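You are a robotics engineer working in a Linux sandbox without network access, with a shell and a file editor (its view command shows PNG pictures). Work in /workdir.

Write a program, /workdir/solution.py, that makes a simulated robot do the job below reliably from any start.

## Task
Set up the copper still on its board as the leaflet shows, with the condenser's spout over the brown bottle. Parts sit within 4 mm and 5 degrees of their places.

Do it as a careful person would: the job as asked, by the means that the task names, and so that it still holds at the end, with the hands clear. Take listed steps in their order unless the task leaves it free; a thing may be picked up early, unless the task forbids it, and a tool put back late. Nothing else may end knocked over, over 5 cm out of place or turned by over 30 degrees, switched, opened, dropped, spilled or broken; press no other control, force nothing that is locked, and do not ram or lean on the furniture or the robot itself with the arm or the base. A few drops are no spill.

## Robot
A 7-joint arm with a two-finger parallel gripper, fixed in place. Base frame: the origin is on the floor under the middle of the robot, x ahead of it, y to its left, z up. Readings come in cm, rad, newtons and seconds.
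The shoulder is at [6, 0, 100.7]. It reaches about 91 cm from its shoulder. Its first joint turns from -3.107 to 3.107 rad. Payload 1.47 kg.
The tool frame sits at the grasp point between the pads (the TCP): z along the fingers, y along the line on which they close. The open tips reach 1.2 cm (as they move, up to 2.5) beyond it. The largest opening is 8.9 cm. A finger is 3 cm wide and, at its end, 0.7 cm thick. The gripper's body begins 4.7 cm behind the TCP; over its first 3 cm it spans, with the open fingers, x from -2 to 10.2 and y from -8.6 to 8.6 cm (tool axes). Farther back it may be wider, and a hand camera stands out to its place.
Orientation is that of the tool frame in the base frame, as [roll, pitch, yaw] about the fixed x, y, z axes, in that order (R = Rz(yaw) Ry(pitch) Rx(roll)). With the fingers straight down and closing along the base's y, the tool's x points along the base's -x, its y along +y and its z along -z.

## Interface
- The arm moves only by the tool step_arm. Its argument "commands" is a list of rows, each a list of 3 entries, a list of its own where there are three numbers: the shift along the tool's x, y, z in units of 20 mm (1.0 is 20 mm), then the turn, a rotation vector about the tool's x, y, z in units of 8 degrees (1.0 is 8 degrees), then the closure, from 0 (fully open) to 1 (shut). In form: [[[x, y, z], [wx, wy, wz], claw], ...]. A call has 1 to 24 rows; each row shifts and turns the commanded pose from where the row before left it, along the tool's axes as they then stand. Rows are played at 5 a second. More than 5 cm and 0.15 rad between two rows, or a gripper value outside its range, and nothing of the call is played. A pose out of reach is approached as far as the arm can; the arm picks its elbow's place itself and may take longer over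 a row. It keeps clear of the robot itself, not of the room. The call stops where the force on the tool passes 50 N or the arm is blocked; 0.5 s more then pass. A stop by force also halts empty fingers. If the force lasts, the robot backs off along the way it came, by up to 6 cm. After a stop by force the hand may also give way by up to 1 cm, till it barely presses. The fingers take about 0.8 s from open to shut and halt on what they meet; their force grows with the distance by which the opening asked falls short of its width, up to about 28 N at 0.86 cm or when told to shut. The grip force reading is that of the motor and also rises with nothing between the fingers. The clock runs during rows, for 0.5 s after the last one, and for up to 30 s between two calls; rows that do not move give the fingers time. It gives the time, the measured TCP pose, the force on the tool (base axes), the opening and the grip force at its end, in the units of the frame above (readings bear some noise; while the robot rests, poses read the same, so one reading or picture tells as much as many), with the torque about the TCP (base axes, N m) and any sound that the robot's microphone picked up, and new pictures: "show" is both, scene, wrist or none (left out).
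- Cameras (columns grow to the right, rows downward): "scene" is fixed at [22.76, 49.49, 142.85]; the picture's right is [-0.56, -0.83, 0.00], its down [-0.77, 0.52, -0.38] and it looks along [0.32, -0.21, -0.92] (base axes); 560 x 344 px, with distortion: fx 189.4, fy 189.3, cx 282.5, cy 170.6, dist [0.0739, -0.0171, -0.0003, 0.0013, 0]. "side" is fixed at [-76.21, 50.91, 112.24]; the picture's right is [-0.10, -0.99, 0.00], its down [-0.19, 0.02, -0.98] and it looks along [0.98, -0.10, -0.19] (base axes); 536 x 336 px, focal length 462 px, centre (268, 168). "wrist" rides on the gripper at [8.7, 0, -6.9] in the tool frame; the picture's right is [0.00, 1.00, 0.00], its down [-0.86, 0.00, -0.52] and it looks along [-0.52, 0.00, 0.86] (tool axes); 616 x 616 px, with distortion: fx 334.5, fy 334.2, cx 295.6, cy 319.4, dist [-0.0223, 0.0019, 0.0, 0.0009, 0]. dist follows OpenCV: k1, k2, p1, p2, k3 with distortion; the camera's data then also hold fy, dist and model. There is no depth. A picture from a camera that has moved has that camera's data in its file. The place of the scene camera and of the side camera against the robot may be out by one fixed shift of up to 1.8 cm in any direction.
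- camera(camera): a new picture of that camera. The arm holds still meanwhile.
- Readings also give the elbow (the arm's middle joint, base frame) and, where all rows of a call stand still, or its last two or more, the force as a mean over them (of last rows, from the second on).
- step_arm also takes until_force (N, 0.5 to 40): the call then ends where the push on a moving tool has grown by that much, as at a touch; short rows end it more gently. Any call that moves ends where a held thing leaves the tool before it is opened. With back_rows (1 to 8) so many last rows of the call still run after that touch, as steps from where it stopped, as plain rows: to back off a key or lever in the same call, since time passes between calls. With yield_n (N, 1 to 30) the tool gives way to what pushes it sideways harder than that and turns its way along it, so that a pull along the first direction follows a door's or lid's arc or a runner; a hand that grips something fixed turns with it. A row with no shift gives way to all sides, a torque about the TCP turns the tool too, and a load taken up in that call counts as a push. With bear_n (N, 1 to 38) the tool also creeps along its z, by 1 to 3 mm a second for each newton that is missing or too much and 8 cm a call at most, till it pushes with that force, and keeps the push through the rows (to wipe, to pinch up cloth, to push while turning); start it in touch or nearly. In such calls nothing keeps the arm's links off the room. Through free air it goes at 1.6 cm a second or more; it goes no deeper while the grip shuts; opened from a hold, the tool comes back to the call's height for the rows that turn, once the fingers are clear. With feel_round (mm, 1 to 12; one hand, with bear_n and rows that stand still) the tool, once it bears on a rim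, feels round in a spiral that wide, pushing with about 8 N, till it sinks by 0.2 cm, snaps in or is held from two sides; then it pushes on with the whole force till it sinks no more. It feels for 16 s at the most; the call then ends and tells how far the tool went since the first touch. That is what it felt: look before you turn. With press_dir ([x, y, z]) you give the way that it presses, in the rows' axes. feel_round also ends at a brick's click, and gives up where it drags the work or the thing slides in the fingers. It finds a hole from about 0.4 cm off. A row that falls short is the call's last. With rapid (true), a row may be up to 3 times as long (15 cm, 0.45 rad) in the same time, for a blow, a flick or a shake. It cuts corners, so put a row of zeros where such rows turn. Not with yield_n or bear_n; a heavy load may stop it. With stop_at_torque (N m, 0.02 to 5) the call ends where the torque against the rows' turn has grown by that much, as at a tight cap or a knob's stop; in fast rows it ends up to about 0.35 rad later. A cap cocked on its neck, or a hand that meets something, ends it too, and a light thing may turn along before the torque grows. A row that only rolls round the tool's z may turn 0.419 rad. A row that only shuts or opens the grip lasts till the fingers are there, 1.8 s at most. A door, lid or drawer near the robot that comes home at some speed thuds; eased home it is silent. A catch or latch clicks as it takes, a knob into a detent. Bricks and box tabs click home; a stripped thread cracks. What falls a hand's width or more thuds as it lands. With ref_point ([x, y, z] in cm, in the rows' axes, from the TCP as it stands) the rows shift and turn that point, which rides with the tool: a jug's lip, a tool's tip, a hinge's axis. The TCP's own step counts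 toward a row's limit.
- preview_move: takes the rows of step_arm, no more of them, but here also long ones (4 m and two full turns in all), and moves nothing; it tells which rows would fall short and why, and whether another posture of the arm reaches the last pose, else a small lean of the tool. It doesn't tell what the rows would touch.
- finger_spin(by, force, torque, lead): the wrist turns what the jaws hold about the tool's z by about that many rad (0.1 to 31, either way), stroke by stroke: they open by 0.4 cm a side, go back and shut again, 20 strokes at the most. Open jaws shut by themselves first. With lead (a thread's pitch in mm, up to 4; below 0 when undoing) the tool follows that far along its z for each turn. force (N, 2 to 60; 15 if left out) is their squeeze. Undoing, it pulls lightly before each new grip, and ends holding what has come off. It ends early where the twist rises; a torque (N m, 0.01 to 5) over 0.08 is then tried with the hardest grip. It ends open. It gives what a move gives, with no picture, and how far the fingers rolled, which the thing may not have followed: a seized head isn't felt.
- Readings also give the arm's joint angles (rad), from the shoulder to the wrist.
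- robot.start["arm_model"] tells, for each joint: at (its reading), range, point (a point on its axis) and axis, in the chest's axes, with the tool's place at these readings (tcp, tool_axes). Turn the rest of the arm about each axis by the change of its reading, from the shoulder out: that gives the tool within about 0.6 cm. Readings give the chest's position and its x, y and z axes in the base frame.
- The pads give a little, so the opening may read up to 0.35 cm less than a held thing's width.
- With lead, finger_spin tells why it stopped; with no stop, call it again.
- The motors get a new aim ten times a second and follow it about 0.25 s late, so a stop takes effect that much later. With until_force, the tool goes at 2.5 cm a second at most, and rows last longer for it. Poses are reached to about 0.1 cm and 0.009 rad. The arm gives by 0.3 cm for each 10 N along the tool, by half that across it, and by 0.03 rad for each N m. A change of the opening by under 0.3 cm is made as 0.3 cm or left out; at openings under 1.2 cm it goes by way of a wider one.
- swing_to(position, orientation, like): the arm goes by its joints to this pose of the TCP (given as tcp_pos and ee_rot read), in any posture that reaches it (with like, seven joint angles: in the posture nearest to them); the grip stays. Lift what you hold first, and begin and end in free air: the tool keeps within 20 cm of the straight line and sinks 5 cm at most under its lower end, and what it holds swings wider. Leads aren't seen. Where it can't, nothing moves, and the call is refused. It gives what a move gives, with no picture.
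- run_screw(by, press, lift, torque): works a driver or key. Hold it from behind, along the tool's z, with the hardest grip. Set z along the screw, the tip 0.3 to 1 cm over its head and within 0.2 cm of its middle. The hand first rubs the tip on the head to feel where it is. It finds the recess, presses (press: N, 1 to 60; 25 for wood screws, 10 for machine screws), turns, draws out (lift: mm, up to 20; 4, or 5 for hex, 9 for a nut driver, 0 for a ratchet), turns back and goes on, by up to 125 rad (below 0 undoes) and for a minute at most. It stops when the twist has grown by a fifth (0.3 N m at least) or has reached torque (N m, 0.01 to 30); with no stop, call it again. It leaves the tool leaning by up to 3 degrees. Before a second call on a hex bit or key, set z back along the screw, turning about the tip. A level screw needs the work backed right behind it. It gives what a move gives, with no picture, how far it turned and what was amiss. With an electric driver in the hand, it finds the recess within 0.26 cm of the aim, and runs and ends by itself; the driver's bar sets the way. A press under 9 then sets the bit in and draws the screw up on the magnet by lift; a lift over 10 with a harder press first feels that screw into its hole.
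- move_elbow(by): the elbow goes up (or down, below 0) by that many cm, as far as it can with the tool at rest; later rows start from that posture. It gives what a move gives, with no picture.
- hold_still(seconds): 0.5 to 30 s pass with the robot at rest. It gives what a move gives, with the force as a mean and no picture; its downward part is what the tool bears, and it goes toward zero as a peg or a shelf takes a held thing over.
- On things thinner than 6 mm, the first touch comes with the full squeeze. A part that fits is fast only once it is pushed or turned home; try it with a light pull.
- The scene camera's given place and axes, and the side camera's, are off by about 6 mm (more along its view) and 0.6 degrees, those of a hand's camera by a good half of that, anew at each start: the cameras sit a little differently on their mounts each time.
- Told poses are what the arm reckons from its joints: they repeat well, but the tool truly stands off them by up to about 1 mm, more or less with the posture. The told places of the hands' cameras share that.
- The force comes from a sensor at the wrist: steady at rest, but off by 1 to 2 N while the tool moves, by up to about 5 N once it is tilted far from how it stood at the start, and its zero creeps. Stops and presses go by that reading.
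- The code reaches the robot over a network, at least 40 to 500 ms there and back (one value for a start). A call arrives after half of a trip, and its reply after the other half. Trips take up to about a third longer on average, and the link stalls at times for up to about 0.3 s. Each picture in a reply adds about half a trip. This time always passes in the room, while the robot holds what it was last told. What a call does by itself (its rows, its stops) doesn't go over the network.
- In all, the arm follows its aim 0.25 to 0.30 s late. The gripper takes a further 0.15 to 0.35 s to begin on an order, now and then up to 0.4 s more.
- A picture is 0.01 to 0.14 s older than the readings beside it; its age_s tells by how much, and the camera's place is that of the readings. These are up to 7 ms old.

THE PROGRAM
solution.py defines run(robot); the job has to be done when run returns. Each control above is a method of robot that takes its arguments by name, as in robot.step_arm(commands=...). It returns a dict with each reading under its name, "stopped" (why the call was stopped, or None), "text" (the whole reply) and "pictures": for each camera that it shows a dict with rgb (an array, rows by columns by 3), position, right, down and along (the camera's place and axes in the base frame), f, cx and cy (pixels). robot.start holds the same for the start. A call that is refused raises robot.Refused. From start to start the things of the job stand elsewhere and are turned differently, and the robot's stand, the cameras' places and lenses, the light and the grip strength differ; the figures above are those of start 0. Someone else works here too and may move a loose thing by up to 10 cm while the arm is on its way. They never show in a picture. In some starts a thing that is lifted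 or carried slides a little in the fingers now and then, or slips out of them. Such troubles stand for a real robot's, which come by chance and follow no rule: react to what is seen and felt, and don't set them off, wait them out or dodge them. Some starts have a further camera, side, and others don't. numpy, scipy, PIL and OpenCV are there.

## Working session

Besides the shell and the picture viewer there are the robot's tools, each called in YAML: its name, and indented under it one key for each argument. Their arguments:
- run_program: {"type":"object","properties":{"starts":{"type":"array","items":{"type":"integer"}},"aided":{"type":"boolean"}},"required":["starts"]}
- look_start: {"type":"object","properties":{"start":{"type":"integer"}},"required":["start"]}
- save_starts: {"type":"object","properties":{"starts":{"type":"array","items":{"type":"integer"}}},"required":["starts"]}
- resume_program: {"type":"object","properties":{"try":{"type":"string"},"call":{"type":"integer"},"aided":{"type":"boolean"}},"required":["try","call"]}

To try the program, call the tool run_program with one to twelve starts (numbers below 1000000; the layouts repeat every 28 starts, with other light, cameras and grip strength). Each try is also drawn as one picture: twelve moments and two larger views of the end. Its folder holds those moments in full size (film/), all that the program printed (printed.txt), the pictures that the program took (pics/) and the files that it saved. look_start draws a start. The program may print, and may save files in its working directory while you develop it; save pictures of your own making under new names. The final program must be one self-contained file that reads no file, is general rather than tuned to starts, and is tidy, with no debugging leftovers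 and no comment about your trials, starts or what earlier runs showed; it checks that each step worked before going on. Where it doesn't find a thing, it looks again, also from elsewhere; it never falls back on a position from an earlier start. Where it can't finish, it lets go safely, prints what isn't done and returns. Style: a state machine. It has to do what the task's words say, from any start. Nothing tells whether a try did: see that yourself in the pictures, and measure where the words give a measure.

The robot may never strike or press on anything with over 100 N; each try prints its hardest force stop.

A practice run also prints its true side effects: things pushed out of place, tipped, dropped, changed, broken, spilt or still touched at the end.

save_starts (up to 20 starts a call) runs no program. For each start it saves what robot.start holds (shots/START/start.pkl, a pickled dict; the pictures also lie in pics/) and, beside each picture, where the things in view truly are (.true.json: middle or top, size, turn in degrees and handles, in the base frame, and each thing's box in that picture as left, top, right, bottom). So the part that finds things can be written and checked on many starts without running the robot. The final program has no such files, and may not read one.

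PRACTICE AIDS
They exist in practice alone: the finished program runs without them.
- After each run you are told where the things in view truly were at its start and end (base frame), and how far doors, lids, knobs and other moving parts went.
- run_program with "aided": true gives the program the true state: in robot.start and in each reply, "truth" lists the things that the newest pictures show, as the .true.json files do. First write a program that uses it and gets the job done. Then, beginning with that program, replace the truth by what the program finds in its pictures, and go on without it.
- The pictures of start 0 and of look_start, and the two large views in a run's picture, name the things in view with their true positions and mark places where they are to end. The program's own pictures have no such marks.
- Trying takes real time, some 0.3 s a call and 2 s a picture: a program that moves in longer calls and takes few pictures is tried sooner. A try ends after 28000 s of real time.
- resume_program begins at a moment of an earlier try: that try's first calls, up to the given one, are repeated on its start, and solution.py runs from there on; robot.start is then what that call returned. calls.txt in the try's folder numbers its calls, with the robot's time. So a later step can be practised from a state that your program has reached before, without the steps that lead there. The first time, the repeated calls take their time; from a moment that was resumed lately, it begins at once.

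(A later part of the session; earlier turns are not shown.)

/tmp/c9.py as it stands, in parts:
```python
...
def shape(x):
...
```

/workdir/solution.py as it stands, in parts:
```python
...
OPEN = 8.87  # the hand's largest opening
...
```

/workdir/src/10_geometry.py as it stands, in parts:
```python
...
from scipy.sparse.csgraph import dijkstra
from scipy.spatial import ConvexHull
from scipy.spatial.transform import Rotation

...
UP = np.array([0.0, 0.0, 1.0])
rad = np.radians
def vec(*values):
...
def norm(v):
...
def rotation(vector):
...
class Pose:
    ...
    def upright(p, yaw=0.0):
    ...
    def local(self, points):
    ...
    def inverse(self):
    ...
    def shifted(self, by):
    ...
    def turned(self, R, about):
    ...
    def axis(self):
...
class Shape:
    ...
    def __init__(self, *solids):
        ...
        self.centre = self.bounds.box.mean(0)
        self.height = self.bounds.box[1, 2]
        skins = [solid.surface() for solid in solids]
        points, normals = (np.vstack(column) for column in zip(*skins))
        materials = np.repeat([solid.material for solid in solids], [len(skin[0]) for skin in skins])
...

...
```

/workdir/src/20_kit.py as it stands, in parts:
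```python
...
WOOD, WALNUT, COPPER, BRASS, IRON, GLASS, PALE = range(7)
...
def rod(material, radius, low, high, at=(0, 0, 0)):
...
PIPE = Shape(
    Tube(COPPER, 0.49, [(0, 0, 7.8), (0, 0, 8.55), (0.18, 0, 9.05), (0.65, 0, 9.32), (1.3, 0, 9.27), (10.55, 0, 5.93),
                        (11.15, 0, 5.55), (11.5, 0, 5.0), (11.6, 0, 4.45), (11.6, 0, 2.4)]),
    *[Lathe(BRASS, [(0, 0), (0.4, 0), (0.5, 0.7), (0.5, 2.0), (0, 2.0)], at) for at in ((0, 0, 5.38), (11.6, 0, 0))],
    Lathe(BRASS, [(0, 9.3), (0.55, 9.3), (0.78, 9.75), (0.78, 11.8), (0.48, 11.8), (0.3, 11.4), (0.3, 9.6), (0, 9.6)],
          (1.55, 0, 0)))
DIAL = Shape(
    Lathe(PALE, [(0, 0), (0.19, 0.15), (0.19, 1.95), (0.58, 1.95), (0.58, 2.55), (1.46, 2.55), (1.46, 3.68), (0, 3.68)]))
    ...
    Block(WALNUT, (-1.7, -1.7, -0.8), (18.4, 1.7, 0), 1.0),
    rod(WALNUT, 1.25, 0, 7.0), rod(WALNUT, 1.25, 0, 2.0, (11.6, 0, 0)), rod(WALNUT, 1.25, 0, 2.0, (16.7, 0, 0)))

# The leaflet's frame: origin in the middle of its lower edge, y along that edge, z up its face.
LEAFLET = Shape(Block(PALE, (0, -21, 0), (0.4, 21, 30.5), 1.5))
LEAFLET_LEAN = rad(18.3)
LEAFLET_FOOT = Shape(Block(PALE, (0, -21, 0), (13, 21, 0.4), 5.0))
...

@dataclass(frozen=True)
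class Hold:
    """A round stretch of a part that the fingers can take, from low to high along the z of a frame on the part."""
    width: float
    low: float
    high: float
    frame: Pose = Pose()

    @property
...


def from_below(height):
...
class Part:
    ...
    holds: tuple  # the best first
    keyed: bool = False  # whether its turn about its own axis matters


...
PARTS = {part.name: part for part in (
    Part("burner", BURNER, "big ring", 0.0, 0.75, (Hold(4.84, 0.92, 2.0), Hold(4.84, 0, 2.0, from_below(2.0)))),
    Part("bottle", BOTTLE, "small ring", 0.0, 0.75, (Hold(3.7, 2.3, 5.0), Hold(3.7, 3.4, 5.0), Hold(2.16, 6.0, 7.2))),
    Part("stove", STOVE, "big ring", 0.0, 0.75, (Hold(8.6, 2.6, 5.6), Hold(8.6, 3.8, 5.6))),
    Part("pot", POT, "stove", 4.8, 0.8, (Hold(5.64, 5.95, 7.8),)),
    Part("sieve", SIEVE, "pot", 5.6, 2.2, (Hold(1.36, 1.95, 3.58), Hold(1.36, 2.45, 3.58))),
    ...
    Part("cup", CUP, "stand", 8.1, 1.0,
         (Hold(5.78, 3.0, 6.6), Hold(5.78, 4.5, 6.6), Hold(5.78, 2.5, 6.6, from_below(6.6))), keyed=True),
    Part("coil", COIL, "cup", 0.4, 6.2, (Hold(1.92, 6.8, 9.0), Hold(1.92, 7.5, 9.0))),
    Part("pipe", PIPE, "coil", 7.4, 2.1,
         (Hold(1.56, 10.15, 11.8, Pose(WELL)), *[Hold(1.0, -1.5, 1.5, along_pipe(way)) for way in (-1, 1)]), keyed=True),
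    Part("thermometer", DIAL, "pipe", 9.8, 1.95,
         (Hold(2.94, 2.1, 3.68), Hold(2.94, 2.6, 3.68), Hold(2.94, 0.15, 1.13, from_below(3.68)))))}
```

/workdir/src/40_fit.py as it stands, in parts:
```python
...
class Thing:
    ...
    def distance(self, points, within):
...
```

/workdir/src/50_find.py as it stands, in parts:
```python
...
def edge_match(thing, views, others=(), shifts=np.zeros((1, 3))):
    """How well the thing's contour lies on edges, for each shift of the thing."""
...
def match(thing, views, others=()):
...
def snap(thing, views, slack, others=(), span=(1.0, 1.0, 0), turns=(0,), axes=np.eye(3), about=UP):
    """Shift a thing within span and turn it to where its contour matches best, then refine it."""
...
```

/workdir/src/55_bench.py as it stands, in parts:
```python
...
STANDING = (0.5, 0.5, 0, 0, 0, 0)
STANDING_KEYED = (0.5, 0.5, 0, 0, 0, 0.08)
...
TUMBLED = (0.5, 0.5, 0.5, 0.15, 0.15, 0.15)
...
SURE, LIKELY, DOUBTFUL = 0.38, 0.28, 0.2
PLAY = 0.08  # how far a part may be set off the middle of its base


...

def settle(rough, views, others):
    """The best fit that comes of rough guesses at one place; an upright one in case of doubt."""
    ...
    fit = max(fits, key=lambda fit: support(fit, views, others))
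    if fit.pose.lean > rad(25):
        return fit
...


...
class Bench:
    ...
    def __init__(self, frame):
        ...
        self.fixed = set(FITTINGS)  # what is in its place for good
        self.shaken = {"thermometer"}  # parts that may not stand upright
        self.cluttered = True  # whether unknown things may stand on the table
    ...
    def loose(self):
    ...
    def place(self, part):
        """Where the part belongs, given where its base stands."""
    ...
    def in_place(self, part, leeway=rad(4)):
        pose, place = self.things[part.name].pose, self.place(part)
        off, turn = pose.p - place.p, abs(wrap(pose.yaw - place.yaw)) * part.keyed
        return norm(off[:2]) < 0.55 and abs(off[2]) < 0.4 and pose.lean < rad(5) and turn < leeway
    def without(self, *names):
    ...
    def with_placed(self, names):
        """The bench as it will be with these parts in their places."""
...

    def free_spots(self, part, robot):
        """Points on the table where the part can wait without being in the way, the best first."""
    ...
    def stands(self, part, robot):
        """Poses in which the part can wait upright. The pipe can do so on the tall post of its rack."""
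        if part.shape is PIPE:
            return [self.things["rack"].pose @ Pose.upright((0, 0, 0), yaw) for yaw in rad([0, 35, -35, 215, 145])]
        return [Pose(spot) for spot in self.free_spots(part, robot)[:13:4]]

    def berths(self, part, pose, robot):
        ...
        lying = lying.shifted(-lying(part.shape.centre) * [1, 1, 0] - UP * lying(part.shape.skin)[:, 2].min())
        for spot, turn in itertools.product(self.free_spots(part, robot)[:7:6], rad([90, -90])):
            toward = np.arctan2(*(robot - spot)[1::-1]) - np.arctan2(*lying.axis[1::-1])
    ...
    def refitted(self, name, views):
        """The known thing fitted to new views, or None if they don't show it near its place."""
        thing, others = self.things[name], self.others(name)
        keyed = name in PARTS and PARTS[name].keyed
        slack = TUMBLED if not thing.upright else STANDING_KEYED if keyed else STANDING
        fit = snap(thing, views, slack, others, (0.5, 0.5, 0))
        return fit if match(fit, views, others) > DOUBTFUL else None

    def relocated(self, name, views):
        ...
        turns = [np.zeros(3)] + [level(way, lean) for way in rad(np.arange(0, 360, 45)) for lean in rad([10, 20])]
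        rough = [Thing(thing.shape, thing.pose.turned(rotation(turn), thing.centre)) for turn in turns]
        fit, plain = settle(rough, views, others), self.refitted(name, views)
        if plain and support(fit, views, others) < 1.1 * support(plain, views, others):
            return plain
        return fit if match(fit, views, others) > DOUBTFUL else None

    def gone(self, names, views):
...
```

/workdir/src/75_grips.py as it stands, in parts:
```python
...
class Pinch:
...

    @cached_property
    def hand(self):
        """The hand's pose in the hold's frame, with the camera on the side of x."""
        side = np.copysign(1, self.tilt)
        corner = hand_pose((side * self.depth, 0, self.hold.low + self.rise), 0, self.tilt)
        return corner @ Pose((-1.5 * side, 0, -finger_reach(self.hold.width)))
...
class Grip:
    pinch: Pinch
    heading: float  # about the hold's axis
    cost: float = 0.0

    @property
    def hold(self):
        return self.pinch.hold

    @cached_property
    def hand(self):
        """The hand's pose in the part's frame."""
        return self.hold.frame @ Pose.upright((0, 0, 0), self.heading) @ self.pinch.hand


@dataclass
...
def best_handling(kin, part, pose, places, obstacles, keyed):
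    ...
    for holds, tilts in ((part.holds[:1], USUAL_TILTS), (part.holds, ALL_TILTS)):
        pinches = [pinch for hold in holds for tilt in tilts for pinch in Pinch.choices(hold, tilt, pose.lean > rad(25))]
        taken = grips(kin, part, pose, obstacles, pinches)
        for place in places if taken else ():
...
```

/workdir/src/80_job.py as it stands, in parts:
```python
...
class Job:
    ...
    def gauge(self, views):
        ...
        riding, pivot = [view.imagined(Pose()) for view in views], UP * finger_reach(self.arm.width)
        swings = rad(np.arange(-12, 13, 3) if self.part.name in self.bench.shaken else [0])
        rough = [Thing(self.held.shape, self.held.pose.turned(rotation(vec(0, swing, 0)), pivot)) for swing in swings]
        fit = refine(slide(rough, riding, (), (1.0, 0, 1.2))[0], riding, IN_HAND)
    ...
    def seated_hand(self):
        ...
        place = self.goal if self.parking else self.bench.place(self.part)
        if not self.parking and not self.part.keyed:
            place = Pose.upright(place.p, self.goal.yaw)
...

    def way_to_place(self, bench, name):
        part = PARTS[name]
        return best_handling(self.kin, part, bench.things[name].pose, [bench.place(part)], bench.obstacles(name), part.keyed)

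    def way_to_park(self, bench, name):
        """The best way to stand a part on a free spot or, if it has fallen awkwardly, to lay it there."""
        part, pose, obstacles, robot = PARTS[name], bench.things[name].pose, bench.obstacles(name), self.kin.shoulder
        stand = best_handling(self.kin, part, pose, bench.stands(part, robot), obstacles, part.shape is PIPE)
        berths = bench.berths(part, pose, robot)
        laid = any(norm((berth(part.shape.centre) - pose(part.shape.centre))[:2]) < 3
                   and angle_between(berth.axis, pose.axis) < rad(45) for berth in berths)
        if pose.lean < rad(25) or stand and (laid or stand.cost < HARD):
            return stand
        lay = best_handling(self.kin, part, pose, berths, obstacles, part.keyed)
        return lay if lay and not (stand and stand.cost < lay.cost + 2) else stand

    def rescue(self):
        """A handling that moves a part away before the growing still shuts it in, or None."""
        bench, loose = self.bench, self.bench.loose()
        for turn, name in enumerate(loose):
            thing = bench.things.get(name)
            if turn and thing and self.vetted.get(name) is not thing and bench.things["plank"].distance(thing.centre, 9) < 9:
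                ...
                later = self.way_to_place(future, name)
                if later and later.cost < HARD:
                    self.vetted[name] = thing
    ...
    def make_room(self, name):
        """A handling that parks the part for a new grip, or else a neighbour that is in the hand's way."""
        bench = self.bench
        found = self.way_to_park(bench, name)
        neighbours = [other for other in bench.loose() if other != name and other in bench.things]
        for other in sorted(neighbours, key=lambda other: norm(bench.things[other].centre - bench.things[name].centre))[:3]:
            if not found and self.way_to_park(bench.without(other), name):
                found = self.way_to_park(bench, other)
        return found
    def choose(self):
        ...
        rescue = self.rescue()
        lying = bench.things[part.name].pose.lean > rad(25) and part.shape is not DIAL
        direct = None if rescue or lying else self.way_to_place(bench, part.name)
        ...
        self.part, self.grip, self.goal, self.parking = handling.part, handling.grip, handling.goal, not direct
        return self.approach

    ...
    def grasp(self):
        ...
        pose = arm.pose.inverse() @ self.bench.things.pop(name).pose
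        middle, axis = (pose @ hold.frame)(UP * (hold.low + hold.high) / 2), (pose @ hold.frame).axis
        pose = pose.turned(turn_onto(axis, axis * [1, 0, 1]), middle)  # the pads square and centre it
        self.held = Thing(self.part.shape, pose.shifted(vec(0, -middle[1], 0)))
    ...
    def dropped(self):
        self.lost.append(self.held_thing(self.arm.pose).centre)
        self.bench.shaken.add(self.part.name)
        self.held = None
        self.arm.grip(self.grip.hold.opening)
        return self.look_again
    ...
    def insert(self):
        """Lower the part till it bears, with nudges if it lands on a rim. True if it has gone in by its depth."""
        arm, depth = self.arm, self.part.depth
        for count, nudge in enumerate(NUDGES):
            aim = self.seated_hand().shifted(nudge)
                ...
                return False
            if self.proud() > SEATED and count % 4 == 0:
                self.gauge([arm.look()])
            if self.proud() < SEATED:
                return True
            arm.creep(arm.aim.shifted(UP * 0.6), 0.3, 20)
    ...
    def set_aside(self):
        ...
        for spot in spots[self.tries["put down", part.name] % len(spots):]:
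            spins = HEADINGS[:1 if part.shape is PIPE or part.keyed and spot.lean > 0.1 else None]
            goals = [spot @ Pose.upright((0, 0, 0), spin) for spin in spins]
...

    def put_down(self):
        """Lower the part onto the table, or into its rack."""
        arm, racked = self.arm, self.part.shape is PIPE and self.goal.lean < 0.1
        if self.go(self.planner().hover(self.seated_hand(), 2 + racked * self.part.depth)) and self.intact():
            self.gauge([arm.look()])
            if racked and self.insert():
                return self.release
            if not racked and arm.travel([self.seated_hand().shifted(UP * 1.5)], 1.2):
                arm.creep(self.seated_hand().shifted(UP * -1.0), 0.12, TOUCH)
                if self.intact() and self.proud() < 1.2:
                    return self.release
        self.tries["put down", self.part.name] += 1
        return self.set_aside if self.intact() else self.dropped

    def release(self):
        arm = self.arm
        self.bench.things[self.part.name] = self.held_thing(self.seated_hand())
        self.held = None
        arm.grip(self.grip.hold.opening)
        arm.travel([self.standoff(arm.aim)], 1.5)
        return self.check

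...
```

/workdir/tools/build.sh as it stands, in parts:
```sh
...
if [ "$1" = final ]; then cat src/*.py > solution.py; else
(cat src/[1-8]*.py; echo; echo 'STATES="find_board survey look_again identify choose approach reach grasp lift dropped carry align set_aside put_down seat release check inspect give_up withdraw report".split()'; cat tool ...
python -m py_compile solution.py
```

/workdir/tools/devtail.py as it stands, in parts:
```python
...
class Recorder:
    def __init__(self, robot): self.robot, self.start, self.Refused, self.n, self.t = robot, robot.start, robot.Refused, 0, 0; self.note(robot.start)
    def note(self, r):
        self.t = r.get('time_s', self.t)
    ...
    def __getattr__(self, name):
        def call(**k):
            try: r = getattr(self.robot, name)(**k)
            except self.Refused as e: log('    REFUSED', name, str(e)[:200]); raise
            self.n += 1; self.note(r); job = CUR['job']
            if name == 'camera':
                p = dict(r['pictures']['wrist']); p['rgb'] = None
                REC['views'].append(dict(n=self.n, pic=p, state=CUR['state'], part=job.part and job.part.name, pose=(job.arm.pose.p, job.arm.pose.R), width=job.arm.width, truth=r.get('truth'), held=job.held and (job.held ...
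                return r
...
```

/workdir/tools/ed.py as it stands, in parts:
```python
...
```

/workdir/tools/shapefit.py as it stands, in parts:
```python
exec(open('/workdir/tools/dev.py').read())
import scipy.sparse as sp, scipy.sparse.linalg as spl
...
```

View /workdir/view/a.jpg

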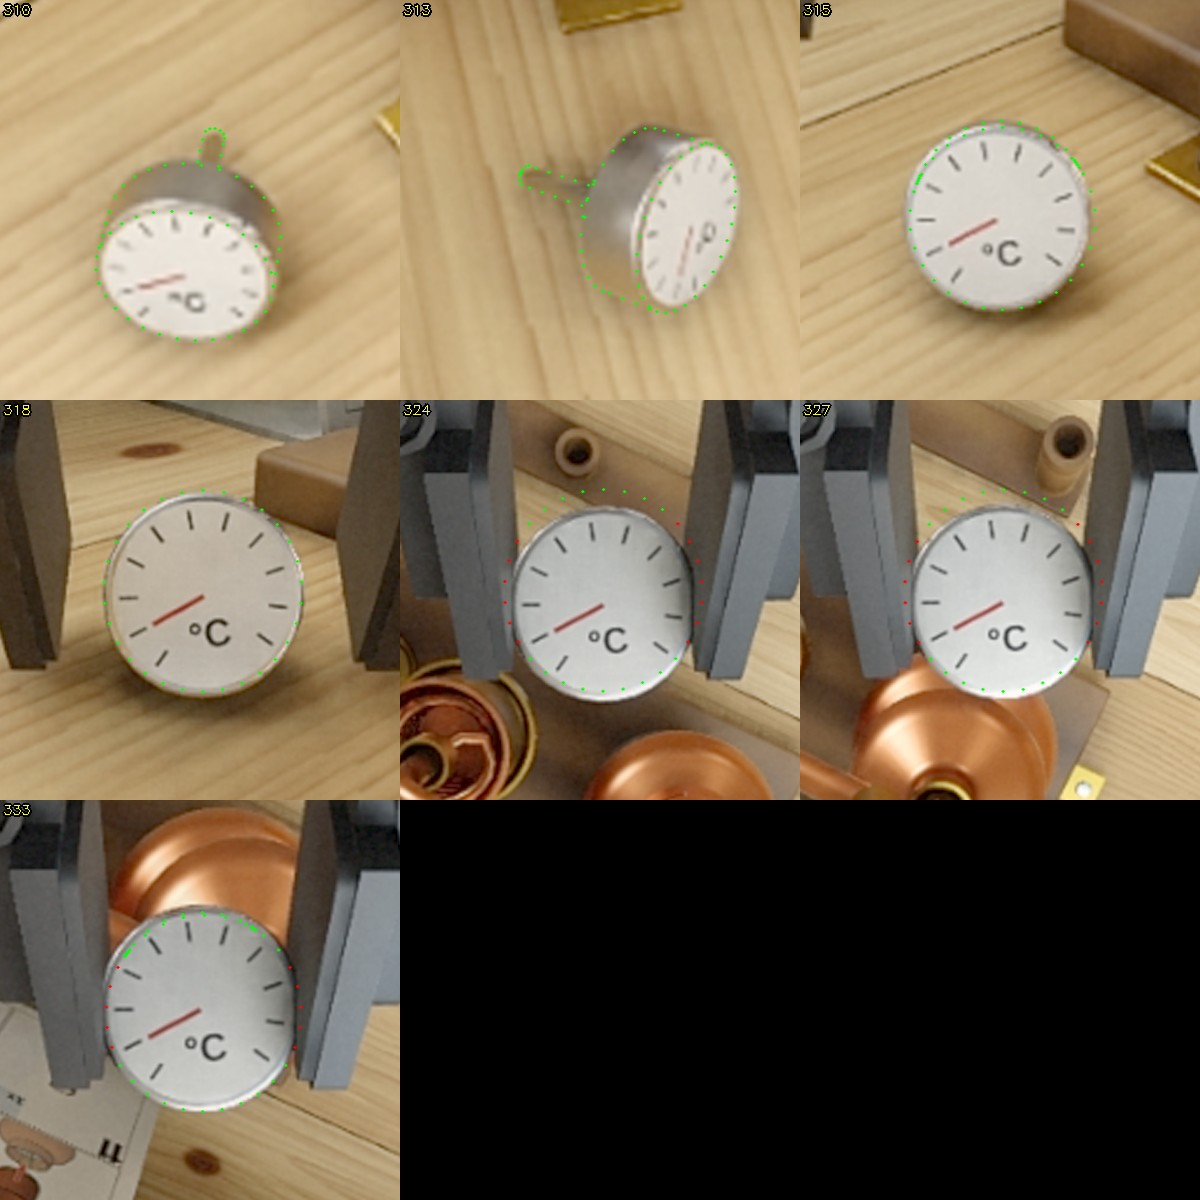

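```bash
cd /workdir; cat > /tmp/e2.py <<'EOF'
exec(open('/workdir/tools/ed.py').read())
f='/workdir/src/10_geometry.py'
sub(f,'''        self.height = self.bounds.box[1, 2]
''','''        self.height = self.bounds.box[1, 2]
        self.keyed = not all(isinstance(solid, Lathe) and not solid.at[:2].any() for solid in solids)  # not round
''')
sub(f,'from scipy.spatial import ConvexHull\n','')
f='/workdir/src/20_kit.py'
sub(f,'''(11.6, 0, 0)), rod(WALNUT, 1.25, 0, 2.0, (16.7, 0, 0)))
''','''(11.6, 0, 0)), rod(WALNUT, 1.25, 0, 2.0, (16.7, 0, 0)))
# The parts that don't stand by themselves, and the poses in which the rack can hold them.
RACKED = {"pipe": [Pose.upright((0, 0, 0), yaw) for yaw in rad([0, 35, -35, 215, 145])],
          "thermometer": [Pose((16.7, 0, 0.05))]}
''')
sub(f,'''    """A round stretch of a part that the fingers can take, from low to high along the z of a frame on the part."""
    width: float
    low: float
    high: float
    frame: Pose = Pose()
''','''    """A stretch of a part that the fingers can take, from low to high along the z of a frame on the part.

    It is round about that z or, if flat, has two faces across the frame's y."""
    width: float
    low: float
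    high: float
    frame: Pose = Pose()
    flat: bool = False
''')
sub(f,'''@dataclass(frozen=True)
class Part:''','''def by_faces(thickness, low, high, height):
    """The holds on the edge of a disc at that height."""
    frames = [Pose(UP * height, rotation(vec(way * np.pi / 2, 0, 0))) for way in (-1, 1)]
    return [Hold(thickness, low, high, frame, flat=True) for frame in frames]


@dataclass(frozen=True)
class Part:''')
sub(f,'''    keyed: bool = False  # whether its turn about its own axis matters
''','')
sub(f,'from_below(6.6))), keyed=True),','from_below(6.6)))),')
sub(f,'for way in (-1, 1)]), keyed=True),','for way in (-1, 1)])),')
sub(f,'''Hold(2.94, 0.15, 1.13, from_below(3.68)))))}''','''Hold(2.94, 0.15, 1.13, from_below(3.68)),
          *by_faces(1.13, 0.72, 1.46, 3.115))))}''')
f='/workdir/src/75_grips.py'
sub(f,'''    heading: float  # about the hold's axis
''','''    heading: float  # about the hold's axis or, if that is flat, about the part's
''')
sub(f,'''    @cached_property
    def hand(self):
        """The hand's pose in the part's frame."""
        return self.hold.frame @ Pose.upright((0, 0, 0), self.heading) @ self.pinch.hand
''','''    @property
    def frame(self):
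        turn = Pose.upright((0, 0, 0), self.heading)
        return turn @ self.hold.frame if self.hold.flat else self.hold.frame @ turn

    @cached_property
    def hand(self):
        """The hand's pose in the part's frame."""
        return self.frame @ self.pinch.hand
''')
sub(f,'''        pinches = [pinch for hold in holds for tilt in tilts for pinch in Pinch.choices(hold, tilt, pose.lean > rad(25))]
''','''        pinches = [pinch for hold in holds for tilt in ([0.0] if hold.flat else tilts)
                   for pinch in Pinch.choices(hold, tilt, pose.lean > FALLEN and not hold.flat)]
''')
f='/workdir/src/55_bench.py'
sub(f,'''PLAY = 0.08  # how far a part may be set off the middle of its base
''','''OUTLINED = 0.24  # by its edges alone, as in deep shade
PLAY = 0.08  # how far a part may be set off the middle of its base
FALLEN = rad(25)
''')
sub(f,'if fit.pose.lean > rad(25):','if fit.pose.lean > FALLEN:')
sub(f,'''def settle(rough''','''def shown(fit, views, others):
    """Whether the views bear out a fit of a thing that is expected there."""
    return match(fit, views, others) > DOUBTFUL or edge_match(fit, views, others)[0] > OUTLINED


def settle(rough''')
sub(f,'place.yaw)) * part.keyed','place.yaw)) * part.shape.keyed')
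between(f,'        """Poses in which the part can wait upright.','        return [Pose(spot) for spot','''        """Poses in which the part can wait upright."""
        if part.name in RACKED:
            return [self.things["rack"].pose @ pose for pose in RACKED[part.name]]
''')
sub(f,'''        keyed = name in PARTS and PARTS[name].keyed
        slack = TUMBLED if not thing.upright else STANDING_KEYED if keyed else STANDING
        fit = snap(thing, views, slack, others, (0.5, 0.5, 0))
        return fit if match(fit, views, others) > DOUBTFUL else None
''','''        slack = TUMBLED if not thing.upright else STANDING_KEYED if thing.shape.keyed else STANDING
        fit = snap(thing, views, slack, others, (0.5, 0.5, 0))
        return fit if shown(fit, views, others) else None
''')
sub(f,'''        rough = [Thing(thing.shape, thing.pose.turned(rotation(turn), thing.centre)) for turn in turns]
''','''        rough = [Thing(thing.shape, thing.pose.turned(rotation(thing.pose.R @ turn), thing.centre)) for turn in turns]
''')
sub(f,'''            return plain
        return fit if match(fit, views, others) > DOUBTFUL else None
''','''            return plain
        return fit if shown(fit, views, others) else None
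''')
f='/workdir/src/80_job.py'
sub(f,'''        swings = rad(np.arange(-12, 13, 3) if self.part.name in self.bench.shaken else [0])
''','''        heavy = self.part.name in self.bench.shaken and self.part.shape is not DIAL
        swings = rad(np.arange(-12, 13, 3) if heavy else [0])
''')
sub(f,'and not self.part.keyed:','and not self.part.shape.keyed:')
between(f,'    def way_to_place(','    def rescue(','''    def way_to_place(self, bench, name):
        part, pose = PARTS[name], bench.things[name].pose
        return best_handling(self.kin, part, pose, [bench.place(part)], bench.obstacles(name), part.shape.keyed)

    def way_to_park(self, bench, name):
        """The best way to stand a part on a free spot or, if it has fallen awkwardly, to lay it there."""
        part, pose, obstacles = PARTS[name], bench.things[name].pose, bench.obstacles(name)

        def way_to_stand(start):
            stands = bench.stands(part, self.kin.shoulder)
            return best_handling(self.kin, part, start, stands, obstacles, part.shape is PIPE)

        stand = way_to_stand(pose)
        if pose.lean < FALLEN or stand and (stand.cost < HARD or self.tries["laid", name]):
            return stand
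        berths = bench.berths(part, pose, self.kin.shoulder)
        berths = list(itertools.islice(filter(way_to_stand, berths), 2)) or berths
        lay = best_handling(self.kin, part, pose, berths, obstacles, part.shape.keyed)
        return lay if lay and not (stand and stand.cost < lay.cost + 2) else stand

''')
sub(f,'pose.lean > rad(25) and part.shape is not DIAL','pose.lean > FALLEN and part.shape is not DIAL')
sub(f,'''        middle, axis = (pose @ hold.frame)(UP * (hold.low + hold.high) / 2), (pose @ hold.frame).axis
''','''        middle, axis = (pose @ self.grip.frame)(UP * (hold.low + hold.high) / 2), (pose @ self.grip.frame).axis
''')
sub(f,'''            if self.proud() > SEATED and count % 4 == 0:
                self.gauge([arm.look()])
            if self.proud() < SEATED:
''','''            if self.proud() > leeway and count % 4 == 0:
                self.gauge([arm.look()])
            if self.proud() < leeway:
''')
sub(f,'''        arm, depth = self.arm, self.part.depth
        for count''','''        arm, depth, leeway = self.arm, self.part.depth, SEATED * (2 if self.part.shape is DIAL else 1)
        for count''')
sub(f,'part.shape is PIPE or part.keyed and spot.lean > 0.1','part.shape is PIPE or part.shape.keyed and spot.lean > FALLEN')
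between(f,'    def put_down(','    def release(','''    def put_down(self):
        """Lower the part onto the table, or into the rack."""
        arm, bench, name = self.arm, self.bench, self.part.name
        racked = name in RACKED and self.goal.lean < FALLEN
        if self.go(self.planner().hover(self.seated_hand(), 2 + racked * self.part.depth)) and self.intact():
            view = arm.look()
            self.gauge([view])
            if racked:
                rack = bench.refitted("rack", [view.without(self.held_thing(view.tool))]) or bench.things["rack"]
                self.goal, bench.things["rack"] = rack.pose @ bench.things["rack"].pose.inverse() @ self.goal, rack
                if self.insert():
                    return self.release
            elif arm.travel([self.seated_hand().shifted(UP * 1.5)], 1.2):
                arm.creep(self.seated_hand().shifted(UP * -1.0), 0.12, TOUCH)
                if self.intact() and self.proud() < 1.2:
                    self.tries["laid", name] = int(self.goal.lean > FALLEN)
                    return self.release
        self.tries["put down", name] += 1
        return self.set_aside if self.intact() else self.dropped

''')
sub(f,'''        self.bench.shaken.add(self.part.name)
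        self.held = None
''','''        self.bench.shaken.add(self.part.name)
        self.held, self.tries["laid", self.part.name] = None, 0
''')
EOF
python /tmp/e2.py; grep -n "keyed" src/*.py | cut -c1-170; cat > /tmp/a5.py <<'EOF'
exec(open('/workdir/tools/dev.py').read())
def show(b,h,pose):
    if not h: print(None); return
    p=h.grip.pinch; print('hold',h.part.holds.index(p.hold),'tilt %.0f depth %.2f contact %.2f cost %.1f'%(np.degrees(p.tilt),p.depth,p.contact,h.cost),np.degrees(hand_angles(pose@h.grip.hand)).round(),np.degrees(hand_angles(h.goal@h.grip.hand)).round(),'goal',b.frame.local(h.goal(h.part.shape.centre)),round(np.degrees(h.goal.lean)))
for r in ('017_start3','017_start1','017_start20'):
    d,m,V=load(r)
    v=[v for v in V if v.state=='approach'][0]; b=bench_at(v)
    job=Job.__new__(Job); job.kin=Kinematics(d['start']); job.bench=b; job.tries=Counter(); job.vetted={}
    t=time.time(); h=job.rescue(); show(b,h,b.things['thermometer'].pose); print(time.time()-t)
    if h:
        b.things['thermometer']=Thing(DIAL,h.goal); f=b.with_placed(list(PARTS)[:-1])
        show(b,job.way_to_place(f,'thermometer'),h.goal); show(b,job.way_to_park(f,'thermometer'),h.goal)
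EOF
python /tmp/a5.py
```

```text
src/10_geometry.py:240:        self.keyed = not all(isinstance(solid, Lathe) and not solid.at[:2].any() for solid in solids)  # not round
src/55_bench.py:115:        off, turn = pose.p - place.p, abs(wrap(pose.yaw - place.yaw)) * part.shape.keyed
src/55_bench.py:165:        slack = TUMBLED if not thing.upright else STANDING_KEYED if thing.shape.keyed else STANDING
src/75_grips.py:121:def best_handling(kin, part, pose, places, obstacles, keyed):
src/75_grips.py:124:    Unless keyed, it may end turned about its own axis."""
src/75_grips.py:133:                if a.pinch is b.pinch and (a.heading == b.heading or not keyed):
src/80_job.py:118:        if not self.parking and not self.part.shape.keyed:
src/80_job.py:189:        return best_handling(self.kin, part, pose, [bench.place(part)], bench.obstacles(name), part.shape.keyed)
src/80_job.py:204:        lay = best_handling(self.kin, part, pose, berths, obstacles, part.shape.keyed)
src/80_job.py:403:            spins = HEADINGS[:1 if part.shape is PIPE or part.shape.keyed and spot.lean > FALLEN else None]
hold 3 tilt 0 depth 1.50 contact 0.72 cost 4.2 [61. 20.  3.] [26. 10. -0.] goal [ 0.5  19.    1.45] 90
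2.9757654666900635
None
hold 3 tilt 0 depth 1.50 contact 0.72 cost 2.6 [ 26. -10.  -0.] [40. 10. -0.] goal [-7.   29.    1.45] 90
hold 0 tilt 0 depth 1.50 contact 1.58 cost 2.4 [ 3. -0. -0.] [-50.   0.  -0.] goal [-15.57 -10.58   2.69] 0
1.0540003776550293
hold 0 tilt 0 depth 1.50 contact 1.58 cost 1.8 [ 0.  0. -0.] [-0.  0. -0.] goal [ 0.    5.83 29.14] 0
hold 0 tilt -15 depth 1.90 contact 1.30 cost 1.6 [-30. -15.  -0.] [-30. -15.  -0.] goal [-15.57 -10.58   2.69] 0
hold 1 tilt 40 depth 1.33 contact 1.08 cost 6.5 [41.  1. -4.] [135.  40.  -0.] goal [-15.55 -10.62   2.69] 0
2.34230375289917
hold 0 tilt 0 depth 1.50 contact 1.58 cost 1.1 [45.  0. -0.] [50.  0. -0.] goal [-0.    5.83 29.14] 0
hold 0 tilt 0 depth 1.50 contact 1.58 cost 1.5 [-5.  0. -0.] [-5.  0. -0.] goal [-15.55 -10.62   2.69] 0
```

```bash
cd /workdir; cat > /tmp/a6.py <<'EOF'
exec(open('/workdir/tools/dev.py').read())
d,m,V=load('017_start3')
v=[v for v in V if v.state=='approach'][0]; b=bench_at(v); kin=Kinematics(d['start']); robot=kin.shoulder
f=b.with_placed(list(PARTS)[:-1]); part=PARTS['thermometer']
lying=Pose(R=rotation(vec(np.pi/2,0,0))); lying=lying.shifted(-lying(part.shape.centre)*[1,1,0]-UP*lying(part.shape.skin)[:,2].min())
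S=b.free_spots(part,robot); print(len(S),[b.frame.local(s)[:2].round(1).tolist() for s in S[:14]])
for s in S[:13:4]:
    out=[]
    for turn in range(0,360,45):
        toward=np.arctan2(*(robot-s)[1::-1])-np.arctan2(*lying.axis[1::-1]); p=Pose.upright(s,toward+rad(turn))@lying
        h=best_handling(kin,part,p,[f.place(part)],f.obstacles('thermometer'),False); g=best_handling(kin,part,p,f.stands(part,robot),f.obstacles('thermometer'),False)
        out.append('%d:%s/%s'%(turn,h and round(h.cost,1),g and round(g.cost,1)))
    print(b.frame.local(s)[:2],round(norm((s-robot)[:2])),*out)
EOF
python /tmp/a6.py
```

```text
61 [[-9.5, -26.0], [-4.5, -31.0], [-2.0, -31.0], [-7.0, -31.0], [-7.0, -28.5], [0.5, -31.0], [0.5, 19.0], [-9.5, -28.5], [3.0, 19.0], [-12.0, -26.0], [-9.5, -23.5], [-7.0, -26.0], [-4.5, -28.5], [5.5, 19.0]]
[ -9.5 -26. ] 43 0:None/None 45:6.7/None 90:None/None 135:None/None 180:5.5/13.9 225:4.7/8.4 270:6.7/8.5 315:6.7/None
[ -7.  -28.5] 47 0:None/None 45:7.7/None 90:None/None 135:None/None 180:None/None 225:5.9/None 270:5.9/7.1 315:6.4/None
[ 3. 19.] 56 0:None/None 45:None/None 90:None/None 135:None/None 180:None/None 225:5.5/9.7 270:5.1/6.2 315:5.8/11.5
[ -4.5 -28.5] 49 0:None/None 45:7.8/None 90:None/None 135:None/None 180:None/None 225:7.7/None 270:5.9/6.8 315:6.2/12.6
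```

```bash
cd /workdir; cat > /tmp/e3.py <<'EOF'
exec(open('/workdir/tools/ed.py').read())
f='/workdir/src/80_job.py'
between(f,'        part, pose, obstacles = PARTS[name], bench.things[name].pose, bench.obstacles(name)','    def rescue(','''        part, pose, robot = PARTS[name], bench.things[name].pose, self.kin.shoulder

        def way_to_stand(start, room):
            stands = room.stands(part, robot)
            return best_handling(self.kin, part, start, stands, room.obstacles(name), part.shape is PIPE)

        stand = way_to_stand(pose, bench)
        if pose.lean < FALLEN or stand and (stand.cost < HARD or self.tries["laid", name]):
            return stand
        future, berths = bench.at_turn_of(name), bench.berths(part, pose, robot)
        berths = list(itertools.islice((berth for berth in berths if way_to_stand(berth, future)), 3)) or berths
        lay = best_handling(self.kin, part, pose, berths, bench.obstacles(name), part.shape.keyed)
        return lay if lay and not (stand and stand.cost < lay.cost + 2) else stand

''')
between(f,'        bench, loose = self.bench, self.bench.loose()\n','                if later and later.cost < HARD','''        bench = self.bench
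        for name in bench.loose()[1:]:
            thing = bench.things.get(name)
            if thing and self.vetted.get(name) is not thing and bench.things["plank"].distance(thing.centre, 9) < 9:
                later = self.way_to_place(bench.at_turn_of(name), name)
''')
f='/workdir/src/55_bench.py'
sub(f,'''    def free_spots(''','''    def at_turn_of(self, name):
        return self.with_placed(self.loose()[:self.loose().index(name)])

    def free_spots(''')
sub(f,'self.free_spots(part, robot)[:7:6], rad([90, -90])','self.free_spots(part, robot)[:13:4], rad([-90, 90, -130])')
EOF
python /tmp/e3.py; python /tmp/a5.py;  python /tmp/c13.py
```

```text
hold 4 tilt 0 depth 1.50 contact 0.72 cost 5.5 [-119.  -20.   -3.] [-29.  -0.  -0.] goal [ -9.5  -26.     1.45] 90
3.4296929836273193
hold 0 tilt -70 depth 1.33 contact 1.46 cost 6.7 [-119.   20.    0.] [-70. -70.   0.] goal [ 0.    5.83 29.14] 0
hold 0 tilt 90 depth 0.90 contact 1.58 cost 2.2 [61.  0. -0.] [130.   0.  -0.] goal [-7.   29.    1.45] 90
hold 0 tilt 0 depth 1.50 contact 1.58 cost 2.4 [ 3. -0. -0.] [-50.   0.  -0.] goal [-15.57 -10.58   2.69] 0
1.0588347911834717
hold 0 tilt 0 depth 1.50 contact 1.58 cost 1.8 [ 0.  0. -0.] [-0.  0. -0.] goal [ 0.    5.83 29.14] 0
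hold 0 tilt -15 depth 1.90 contact 1.30 cost 1.6 [-30. -15.  -0.] [-30. -15.  -0.] goal [-15.57 -10.58   2.69] 0
hold 1 tilt 40 depth 1.33 contact 1.08 cost 6.5 [41.  1. -4.] [135.  40.  -0.] goal [-15.55 -10.62   2.69] 0
2.3701987266540527
hold 0 tilt 0 depth 1.50 contact 1.58 cost 1.1 [45.  0. -0.] [50.  0. -0.] goal [-0.    5.83 29.14] 0
hold 0 tilt 0 depth 1.50 contact 1.58 cost 1.5 [-5.  0. -0.] [-5.  0. -0.] goal [-15.55 -10.62   2.69] 0
[] 8.085091829299927
hold 2 tilt 80 depth 0.36 contact 2.03 cost 7.8 [-66.  -2.   6.] [ 21. -10.   0.] goal [-9.5  29.    0.78] 90
8.02449893951416Traceback (most recent call last):
  File "/tmp/c13.py", line 10, in <module>
    t=time.time(); pose=b.things['pipe'].pose; h=job.way_to_park(b,'pipe') if pose.lean>.3 else job.way_to_place(b,'pipe'); show(h,pose); print(time.time()-t)
                                                 ~~~~~~~~~~~~~~~^^^^^^^^^^
  File "/workdir/src/80_job.py", line 200, in way_to_park
    if pose.lean < FALLEN or stand and (stand.cost < HARD or self.tries["laid", name]):
                                                             ^^^^^^^^^^
AttributeError: 'Job' object has no attribute 'tries'
```

```bash
cd /workdir; grep -h "left the" runs/01[0-7]*/log.txt | sed 's/until.*foot/foot/' | cut -c1-120; ls runs | wc -l; grep -l "left the" runs/01[0-7]*/log.txt | wc -l;  ls -d runs/01[0-7]* | wc -l; du -sh runs; df -h /workdir | tail -1
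```

```text
    #35 step_arm foot 4.82 | stopped in row 8: the held thing left the tool 
    #181 step_arm foot 7.41 | stopped in row 4: the held thing left the tool 
    #284 step_arm foot 16.05 | heard: thud / stopped in row 6: the held thing left the tool; the commanded pose is now t
    #193 step_arm foot 6.65 | stopped in row 8: the held thing left the tool; the commanded pose is now the measured one
    #171 step_arm foot 2.91 | stopped in row 4: the held thing left the tool; the commanded pose is now the measured one
42
4
25
1.5G	runs
/dev/vda        252G  2.9G   79G   4% /
```

```bash
cd /workdir; cat > /tmp/e4.py <<'EOF'
exec(open('/workdir/tools/ed.py').read())
f='/workdir/tools/devtail.py'
sub(f,'''            try: r = getattr(self.robot, name)(**k)
''','''            job = CUR['job']; forced = False
            if name == 'step_arm' and job and job.held and CUR['state'] == 'carry' and job.part.name in self.drops and len(k['commands']) > 3:
                rows = k['commands']; at = self.drops[job.part.name]
                if at >= len(rows) - 1: self.drops[job.part.name] = max(at - len(rows), 0)
                else:
                    del self.drops[job.part.name]; forced = True
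                    k['commands'] = rows[:at] + [[a, b, max(1 - job.grip.hold.opening / OPEN, 0)] for a, b, c in rows[at:at + 3]] + [[[0, 0, 0], [0, 0, 0], max(1 - job.grip.hold.opening / OPEN, 0)]] * 3
            try: r = getattr(self.robot, name)(**k)
''')
sub(f,'''            self.n += 1; self.note(r); job = CUR['job']
''','''            self.n += 1; self.note(r); job = CUR['job']
            if forced: r['stopped'] = 'forced'; r['text'] += '\\nFORCED DROP %s left the tool' % job.part.name
''')
sub(f,'''robot.Refused, 0, 0; self.note(robot.start)
''','''robot.Refused, 0, 0; self.note(robot.start); self.plan()
    def plan(self):
        rng = np.random.default_rng(int(np.asarray(self.start['pictures']['wrist']['rgb']).sum()) + SEED)
        names = [n for n in DROPS if n in PARTS] + list(rng.permutation(list(PARTS))[:sum(n == 'any' for n in DROPS)])
        self.drops = {n: int(rng.integers(0, 7)) for n in names}
''')
f='/workdir/tools/build.sh'
sub(f,'cat tools/devtail.py)','echo "DROPS=\'$1\'.split(); SEED=${2:-0}"; cat tools/devtail.py)')
EOF
python /tmp/e4.py; tools/build.sh; grep -n "^DROPS" solution.py
```

```text
2103:DROPS=''.split(); SEED=0
```

run_program:
  starts: [1,3,20]
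  aided: true

```text
start 1: the program ran to its end; ended at 571 s after 318 calls; force stops 0; side effects: none; picture: runs/018_start1/film.png
truly, at the start (base frame, cm): spirit burner middle [37.9, 18.3, 75.1], turned 3.0 degrees; stove ring middle [46.7, 28.8, 75.8], turned 91.0 degrees; copper pot middle [33.6, 29.1, 76.9], turned -97.0 degrees; herb sieve middle [39.3, -7.6, 74.8], turned 48.0 degrees; herb column middle [56.8, 16.3, 75.6], turned 151.0 degrees; onion head middle [58.8, 26.1, 76.6], turned -102.0 degrees; receiver bottle middle [47.5, -32.1, 76.6], turned 1.0 degrees; condenser cup middle [36.8, -24.4, 76.3], turned 0.0 degrees; cooling coil middle [48.4, -23.7, 77.5], turned 63.0 degrees; swan neck pipe middle [32.8, -0.1, 79.7], turned -90.0 degrees; dial thermometer middle [41.7, 6.1, 74.8], turned 92.0 degrees; still leaflet middle [61.6, -11.0, 87.5], turned -90.0 degrees
truly, at the end (base frame, cm): spirit burner middle [48.2, 7.1, 76.7], turned 3.0 degrees; stove ring middle [48.2, 7.0, 77.4], turned 91.0 degrees; copper pot middle [48.2, 6.9, 83.3], turned -98.0 degrees; herb sieve middle [48.3, 6.8, 86.8], turned -12.0 degrees; herb column middle [48.1, 7.0, 88.8], turned 141.0 degrees; onion head middle [48.1, 7.0, 94.0], turned -148.0 degrees; receiver bottle middle [48.4, -11.1, 78.2], turned -128.0 degrees; condenser cup middle [48.4, -6.5, 86.0], turned -88.0 degrees; cooling coil middle [48.4, -4.5, 87.6], turned 63.0 degrees; swan neck pipe middle [48.2, 1.2, 96.4], turned -88.0 degrees; dial thermometer middle [48.1, 5.4, 102.1], turned 40.0 degrees; still leaflet middle [61.6, -11.0, 87.5], turned -90.0 degrees
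truly, parts that move: kettle lid turns from 0 (shut) to 82 (open) degrees: -0 at the start, -0 to -0 on the way, -0 at the end; kettle switch turns from 0 (shut) to 14 (open) degrees: 0 at the start, 0 to 0 on the way, 0 at the end
The still is set up.

start 3: the program ran to its end; ended at 949 s after 456 calls; force stops 0; side effects: none; picture: runs/018_start3/film.png
truly, at the start (base frame, cm): spirit burner middle [37.5, 16.6, 75.1], turned 176.0 degrees; stove ring middle [49.6, 33.7, 75.8], turned -84.0 degrees; copper pot middle [36.3, 34.8, 76.9], turned 16.0 degrees; herb sieve middle [45.4, 23.4, 74.8], turned -48.0 degrees; herb column middle [65.1, 19.0, 75.6], turned -160.0 degrees; onion head middle [61.5, 31.8, 76.6], turned -124.0 degrees; receiver bottle middle [37.9, -28.3, 76.6], turned 149.0 degrees; condenser cup middle [41.3, -8.7, 76.3], turned 70.0 degrees; cooling coil middle [53.2, -18.4, 77.5], turned 41.0 degrees; swan neck pipe middle [37.8, 4.9, 79.7], turned -90.0 degrees; dial thermometer middle [56.8, -10.0, 74.5], turned -118.0 degrees; still leaflet middle [67.7, -8.0, 87.5], turned -90.0 degrees
truly, at the end (base frame, cm): spirit burner middle [53.3, 12.1, 76.7], turned 165.0 degrees; stove ring middle [53.2, 12.0, 77.4], turned -85.0 degrees; copper pot middle [53.2, 12.0, 83.3], turned 9.0 degrees; herb sieve middle [53.3, 12.0, 86.8], turned -37.0 degrees; herb column middle [53.3, 12.0, 88.8], turned 71.0 degrees; onion head middle [53.4, 12.1, 94.0], turned -144.0 degrees; receiver bottle middle [53.2, -6.2, 78.2], turned 10.0 degrees; condenser cup middle [53.4, -1.6, 86.0], turned -90.0 degrees; cooling coil middle [53.3, 0.6, 87.6], turned 41.0 degrees; swan neck pipe middle [53.3, 6.3, 96.4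], turned -90.0 degrees; dial thermometer middle [53.4, 10.6, 102.1], turned -13.0 degrees; still leaflet middle [67.7, -8.0, 87.5], turned -90.0 degrees
truly, parts that move: kettle lid turns from 0 (shut) to 82 (open) degrees: -0 at the start, -0 to -0 on the way, -0 at the end; kettle switch turns from 0 (shut) to 14 (open) degrees: 0 at the start, 0 to 0 on the way, 0 at the end
The still is set up.

start 20: the program ran to its end; ended at 777 s after 366 calls; force stops 0; side effects: none; picture: runs/018_start20/film.png
truly, at the start (base frame, cm): spirit burner middle [10.8, 40.1, 75.1], turned -41.0 degrees; stove ring middle [10.8, 61.6, 75.8], turned 33.0 degrees; copper pot middle [5.7, 49.7, 76.9], turned -39.0 degrees; herb sieve middle [16.7, 44.7, 74.8], turned -134.0 degrees; herb column middle [29.3, 60.6, 75.6], turned 163.0 degrees; onion head middle [20.1, 73.1, 76.6], turned 14.0 degrees; receiver bottle middle [36.2, 26.7, 76.6], turned 69.0 degrees; condenser cup middle [45.8, 13.1, 76.3], turned 96.0 degrees; cooling coil middle [50.1, 28.4, 77.5], turned -30.0 degrees; swan neck pipe middle [23.2, 30.2, 79.7], turned -45.0 degrees; dial thermometer middle [30.2, 36.3, 74.9], turned -86.0 degrees; still leaflet middle [53.4, 42.2, 87.5], turned -47.0 degrees
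truly, at the end (base frame, cm): spirit burner middle [29.3, 46.2, 76.7], turned -41.0 degrees; stove ring middle [29.2, 46.1, 77.4], turned 35.0 degrees; copper pot middle [29.3, 46.1, 83.3], turned -39.0 degrees; herb sieve middle [29.3, 46.1, 86.8], turned -74.0 degrees; herb column middle [29.2, 46.2, 88.8], turned 164.0 degrees; onion head middle [29.3, 46.3, 94.0], turned -82.0 degrees; receiver bottle middle [42.0, 33.4, 78.2], turned -11.0 degrees; condenser cup middle [38.9, 36.6, 86.0], turned -45.0 degrees; cooling coil middle [37.6, 38.2, 87.6], turned -30.0 degrees; swan neck pipe middle [33.4, 42.2, 96.4], turned -44.0 degrees; dial thermometer middle [30.3, 45.2, 102.1], turned 28.0 degrees; still leaflet middle [53.4, 42.2, 87.5], turned -47.0 degrees
truly, parts that move: kettle lid turns from 0 (shut) to 82 (open) degrees: -0 at the start, -0 to -0 on the way, -0 at the end; kettle switch turns from 0 (shut) to 14 (open) degrees: 0 at the start, 0 to 0 on the way, 0 at the end
The still is set up.
```

```bash
cd /workdir; python tools/brief.py 018 30
```

```text
== 018_start1 calls 318 t 571 swings 16 The still is set up.
24 thermometer choose>approach thermometer PARK cost 0.8 hand [10.  0. -0.]
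   burner touches 1.01 1.61
225 cup align>seat refit [0.07 0.01 0.03] cup lean 0 err [-0.06  0.12 -0.12] tilt 0 yaw -2
302 thermometer align>seat refit [-0.07  0.02  0.41] thermometer lean 0 err [-0.13  0.15 -0.05] tilt 5 yaw -91
== 018_start3 calls 456 t 948 swings 16 The still is set up.
30  identify>choose missing [] fallen [('thermometer', 91)]
30 thermometer choose>approach thermometer PARK cost 3.7 hand [-119.  -20.   -2.]
    #49 step_arm until 4.0 off [0.02 0.01 1.22] F [-0.1 -0.1  0.1] w 1.08 foot 1.67 | stopped in row 13: touch; the commanded pose now lies on the row's line, as far along as the tool got
118 stove seat>release refit [ 0.01 -0.02  0.38] off [-0.01  0.05  0.06]
   sieve touches 12.55 13.51 13.49 13.48 13.47 13.47 13.49 13.47 13.47
198 sieve seat>carry refit [ 0.47 -0.01 -0.84] off [-0.02 -0.06  4.19]
202 sieve align>seat refit [-0.47 -0.01  1.18] sieve lean 0 err [0.2  0.   0.79] tilt 0 yaw 47
   sieve touches 12.88 13.58 13.57 13.54 13.56 13.55 13.56 13.57 13.55
244 sieve seat>carry refit [ 0.89 -0.01 -1.5 ] off [ 0.02 -0.02  4.2 ]
244 sieve carry>set_aside 
244 sieve set_aside>put_down 
    #246 step_arm until None off [0.29 0.09 0.43] F [ 1.  -1.7  7. ] w 1.33 foot 2.44 | 
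    #249 step_arm until 4.0 off [0.07 0.02 2.1 ] F [0.2 0.2 0.2] w 1.33 foot 1.10 | stopped in row 6: touch; the commanded pose now lies on the row's line, as far along as the tool got
285 column reach>look_again  missing ['column']
    #286 step_arm until None off [-0.56 -0.02 -1.22] F [ -3.1   1.5 -17.5] w 7.28  | 
    #287 step_arm until None off [-0.57  0.02 -1.22] F [ -3.1   1.6 -17.9] w 8.88  | mean force: [-3.1, 1.57, -17.87]
294 column identify>choose missing [] fallen [('thermometer', 91)]
441 thermometer align>seat refit [ 0.11  0.   -0.27] thermometer lean 0 err [ 0.2  -0.27 -0.18] tilt 1 yaw 104
== 018_start20 calls 366 t 777 swings 26 The still is set up.
27  identify>choose missing [] fallen [('thermometer', 38)]
27 thermometer choose>approach thermometer PARK cost 1.6 hand [41.  2. -3.]
    #37 step_arm until 4.0 off [-0.36 -0.22  0.88] F [0.  0.2 0.2] w 4.56  | stopped in row 15: touch; the commanded pose now lies on the row's line, as far along as the tool got
38 thermometer reach>look_again  missing ['thermometer']
46 thermometer identify>choose missing [] fallen [('thermometer', 40)]
46 thermometer choose>approach thermometer PARK cost 2.1 hand [44. -0. -4.]
    #56 step_arm until 4.0 off [-0.41 -0.24  1.12] F [-0.2 -0.2  0.6] w 4.6  | stopped in row 15: touch; the commanded pose now lies on the row's line, as far along as the tool got
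57 thermometer reach>look_again  missing ['thermometer']
65 thermometer identify>choose missing [] fallen [('thermometer', 40)]
65 thermometer choose>approach thermometer PARK cost 2.1 hand [43.  0. -5.]
    #75 step_arm until 4.0 off [-0.34 -0.22  1.02] F [0.  0.2 0.2] w 4.51  | stopped in row 15: touch; the commanded pose now lies on the row's line, as far along as the tool got
76 thermometer reach>look_again  missing ['thermometer']
84 thermometer identify>choose missing [] fallen [('thermometer', 40)]
```

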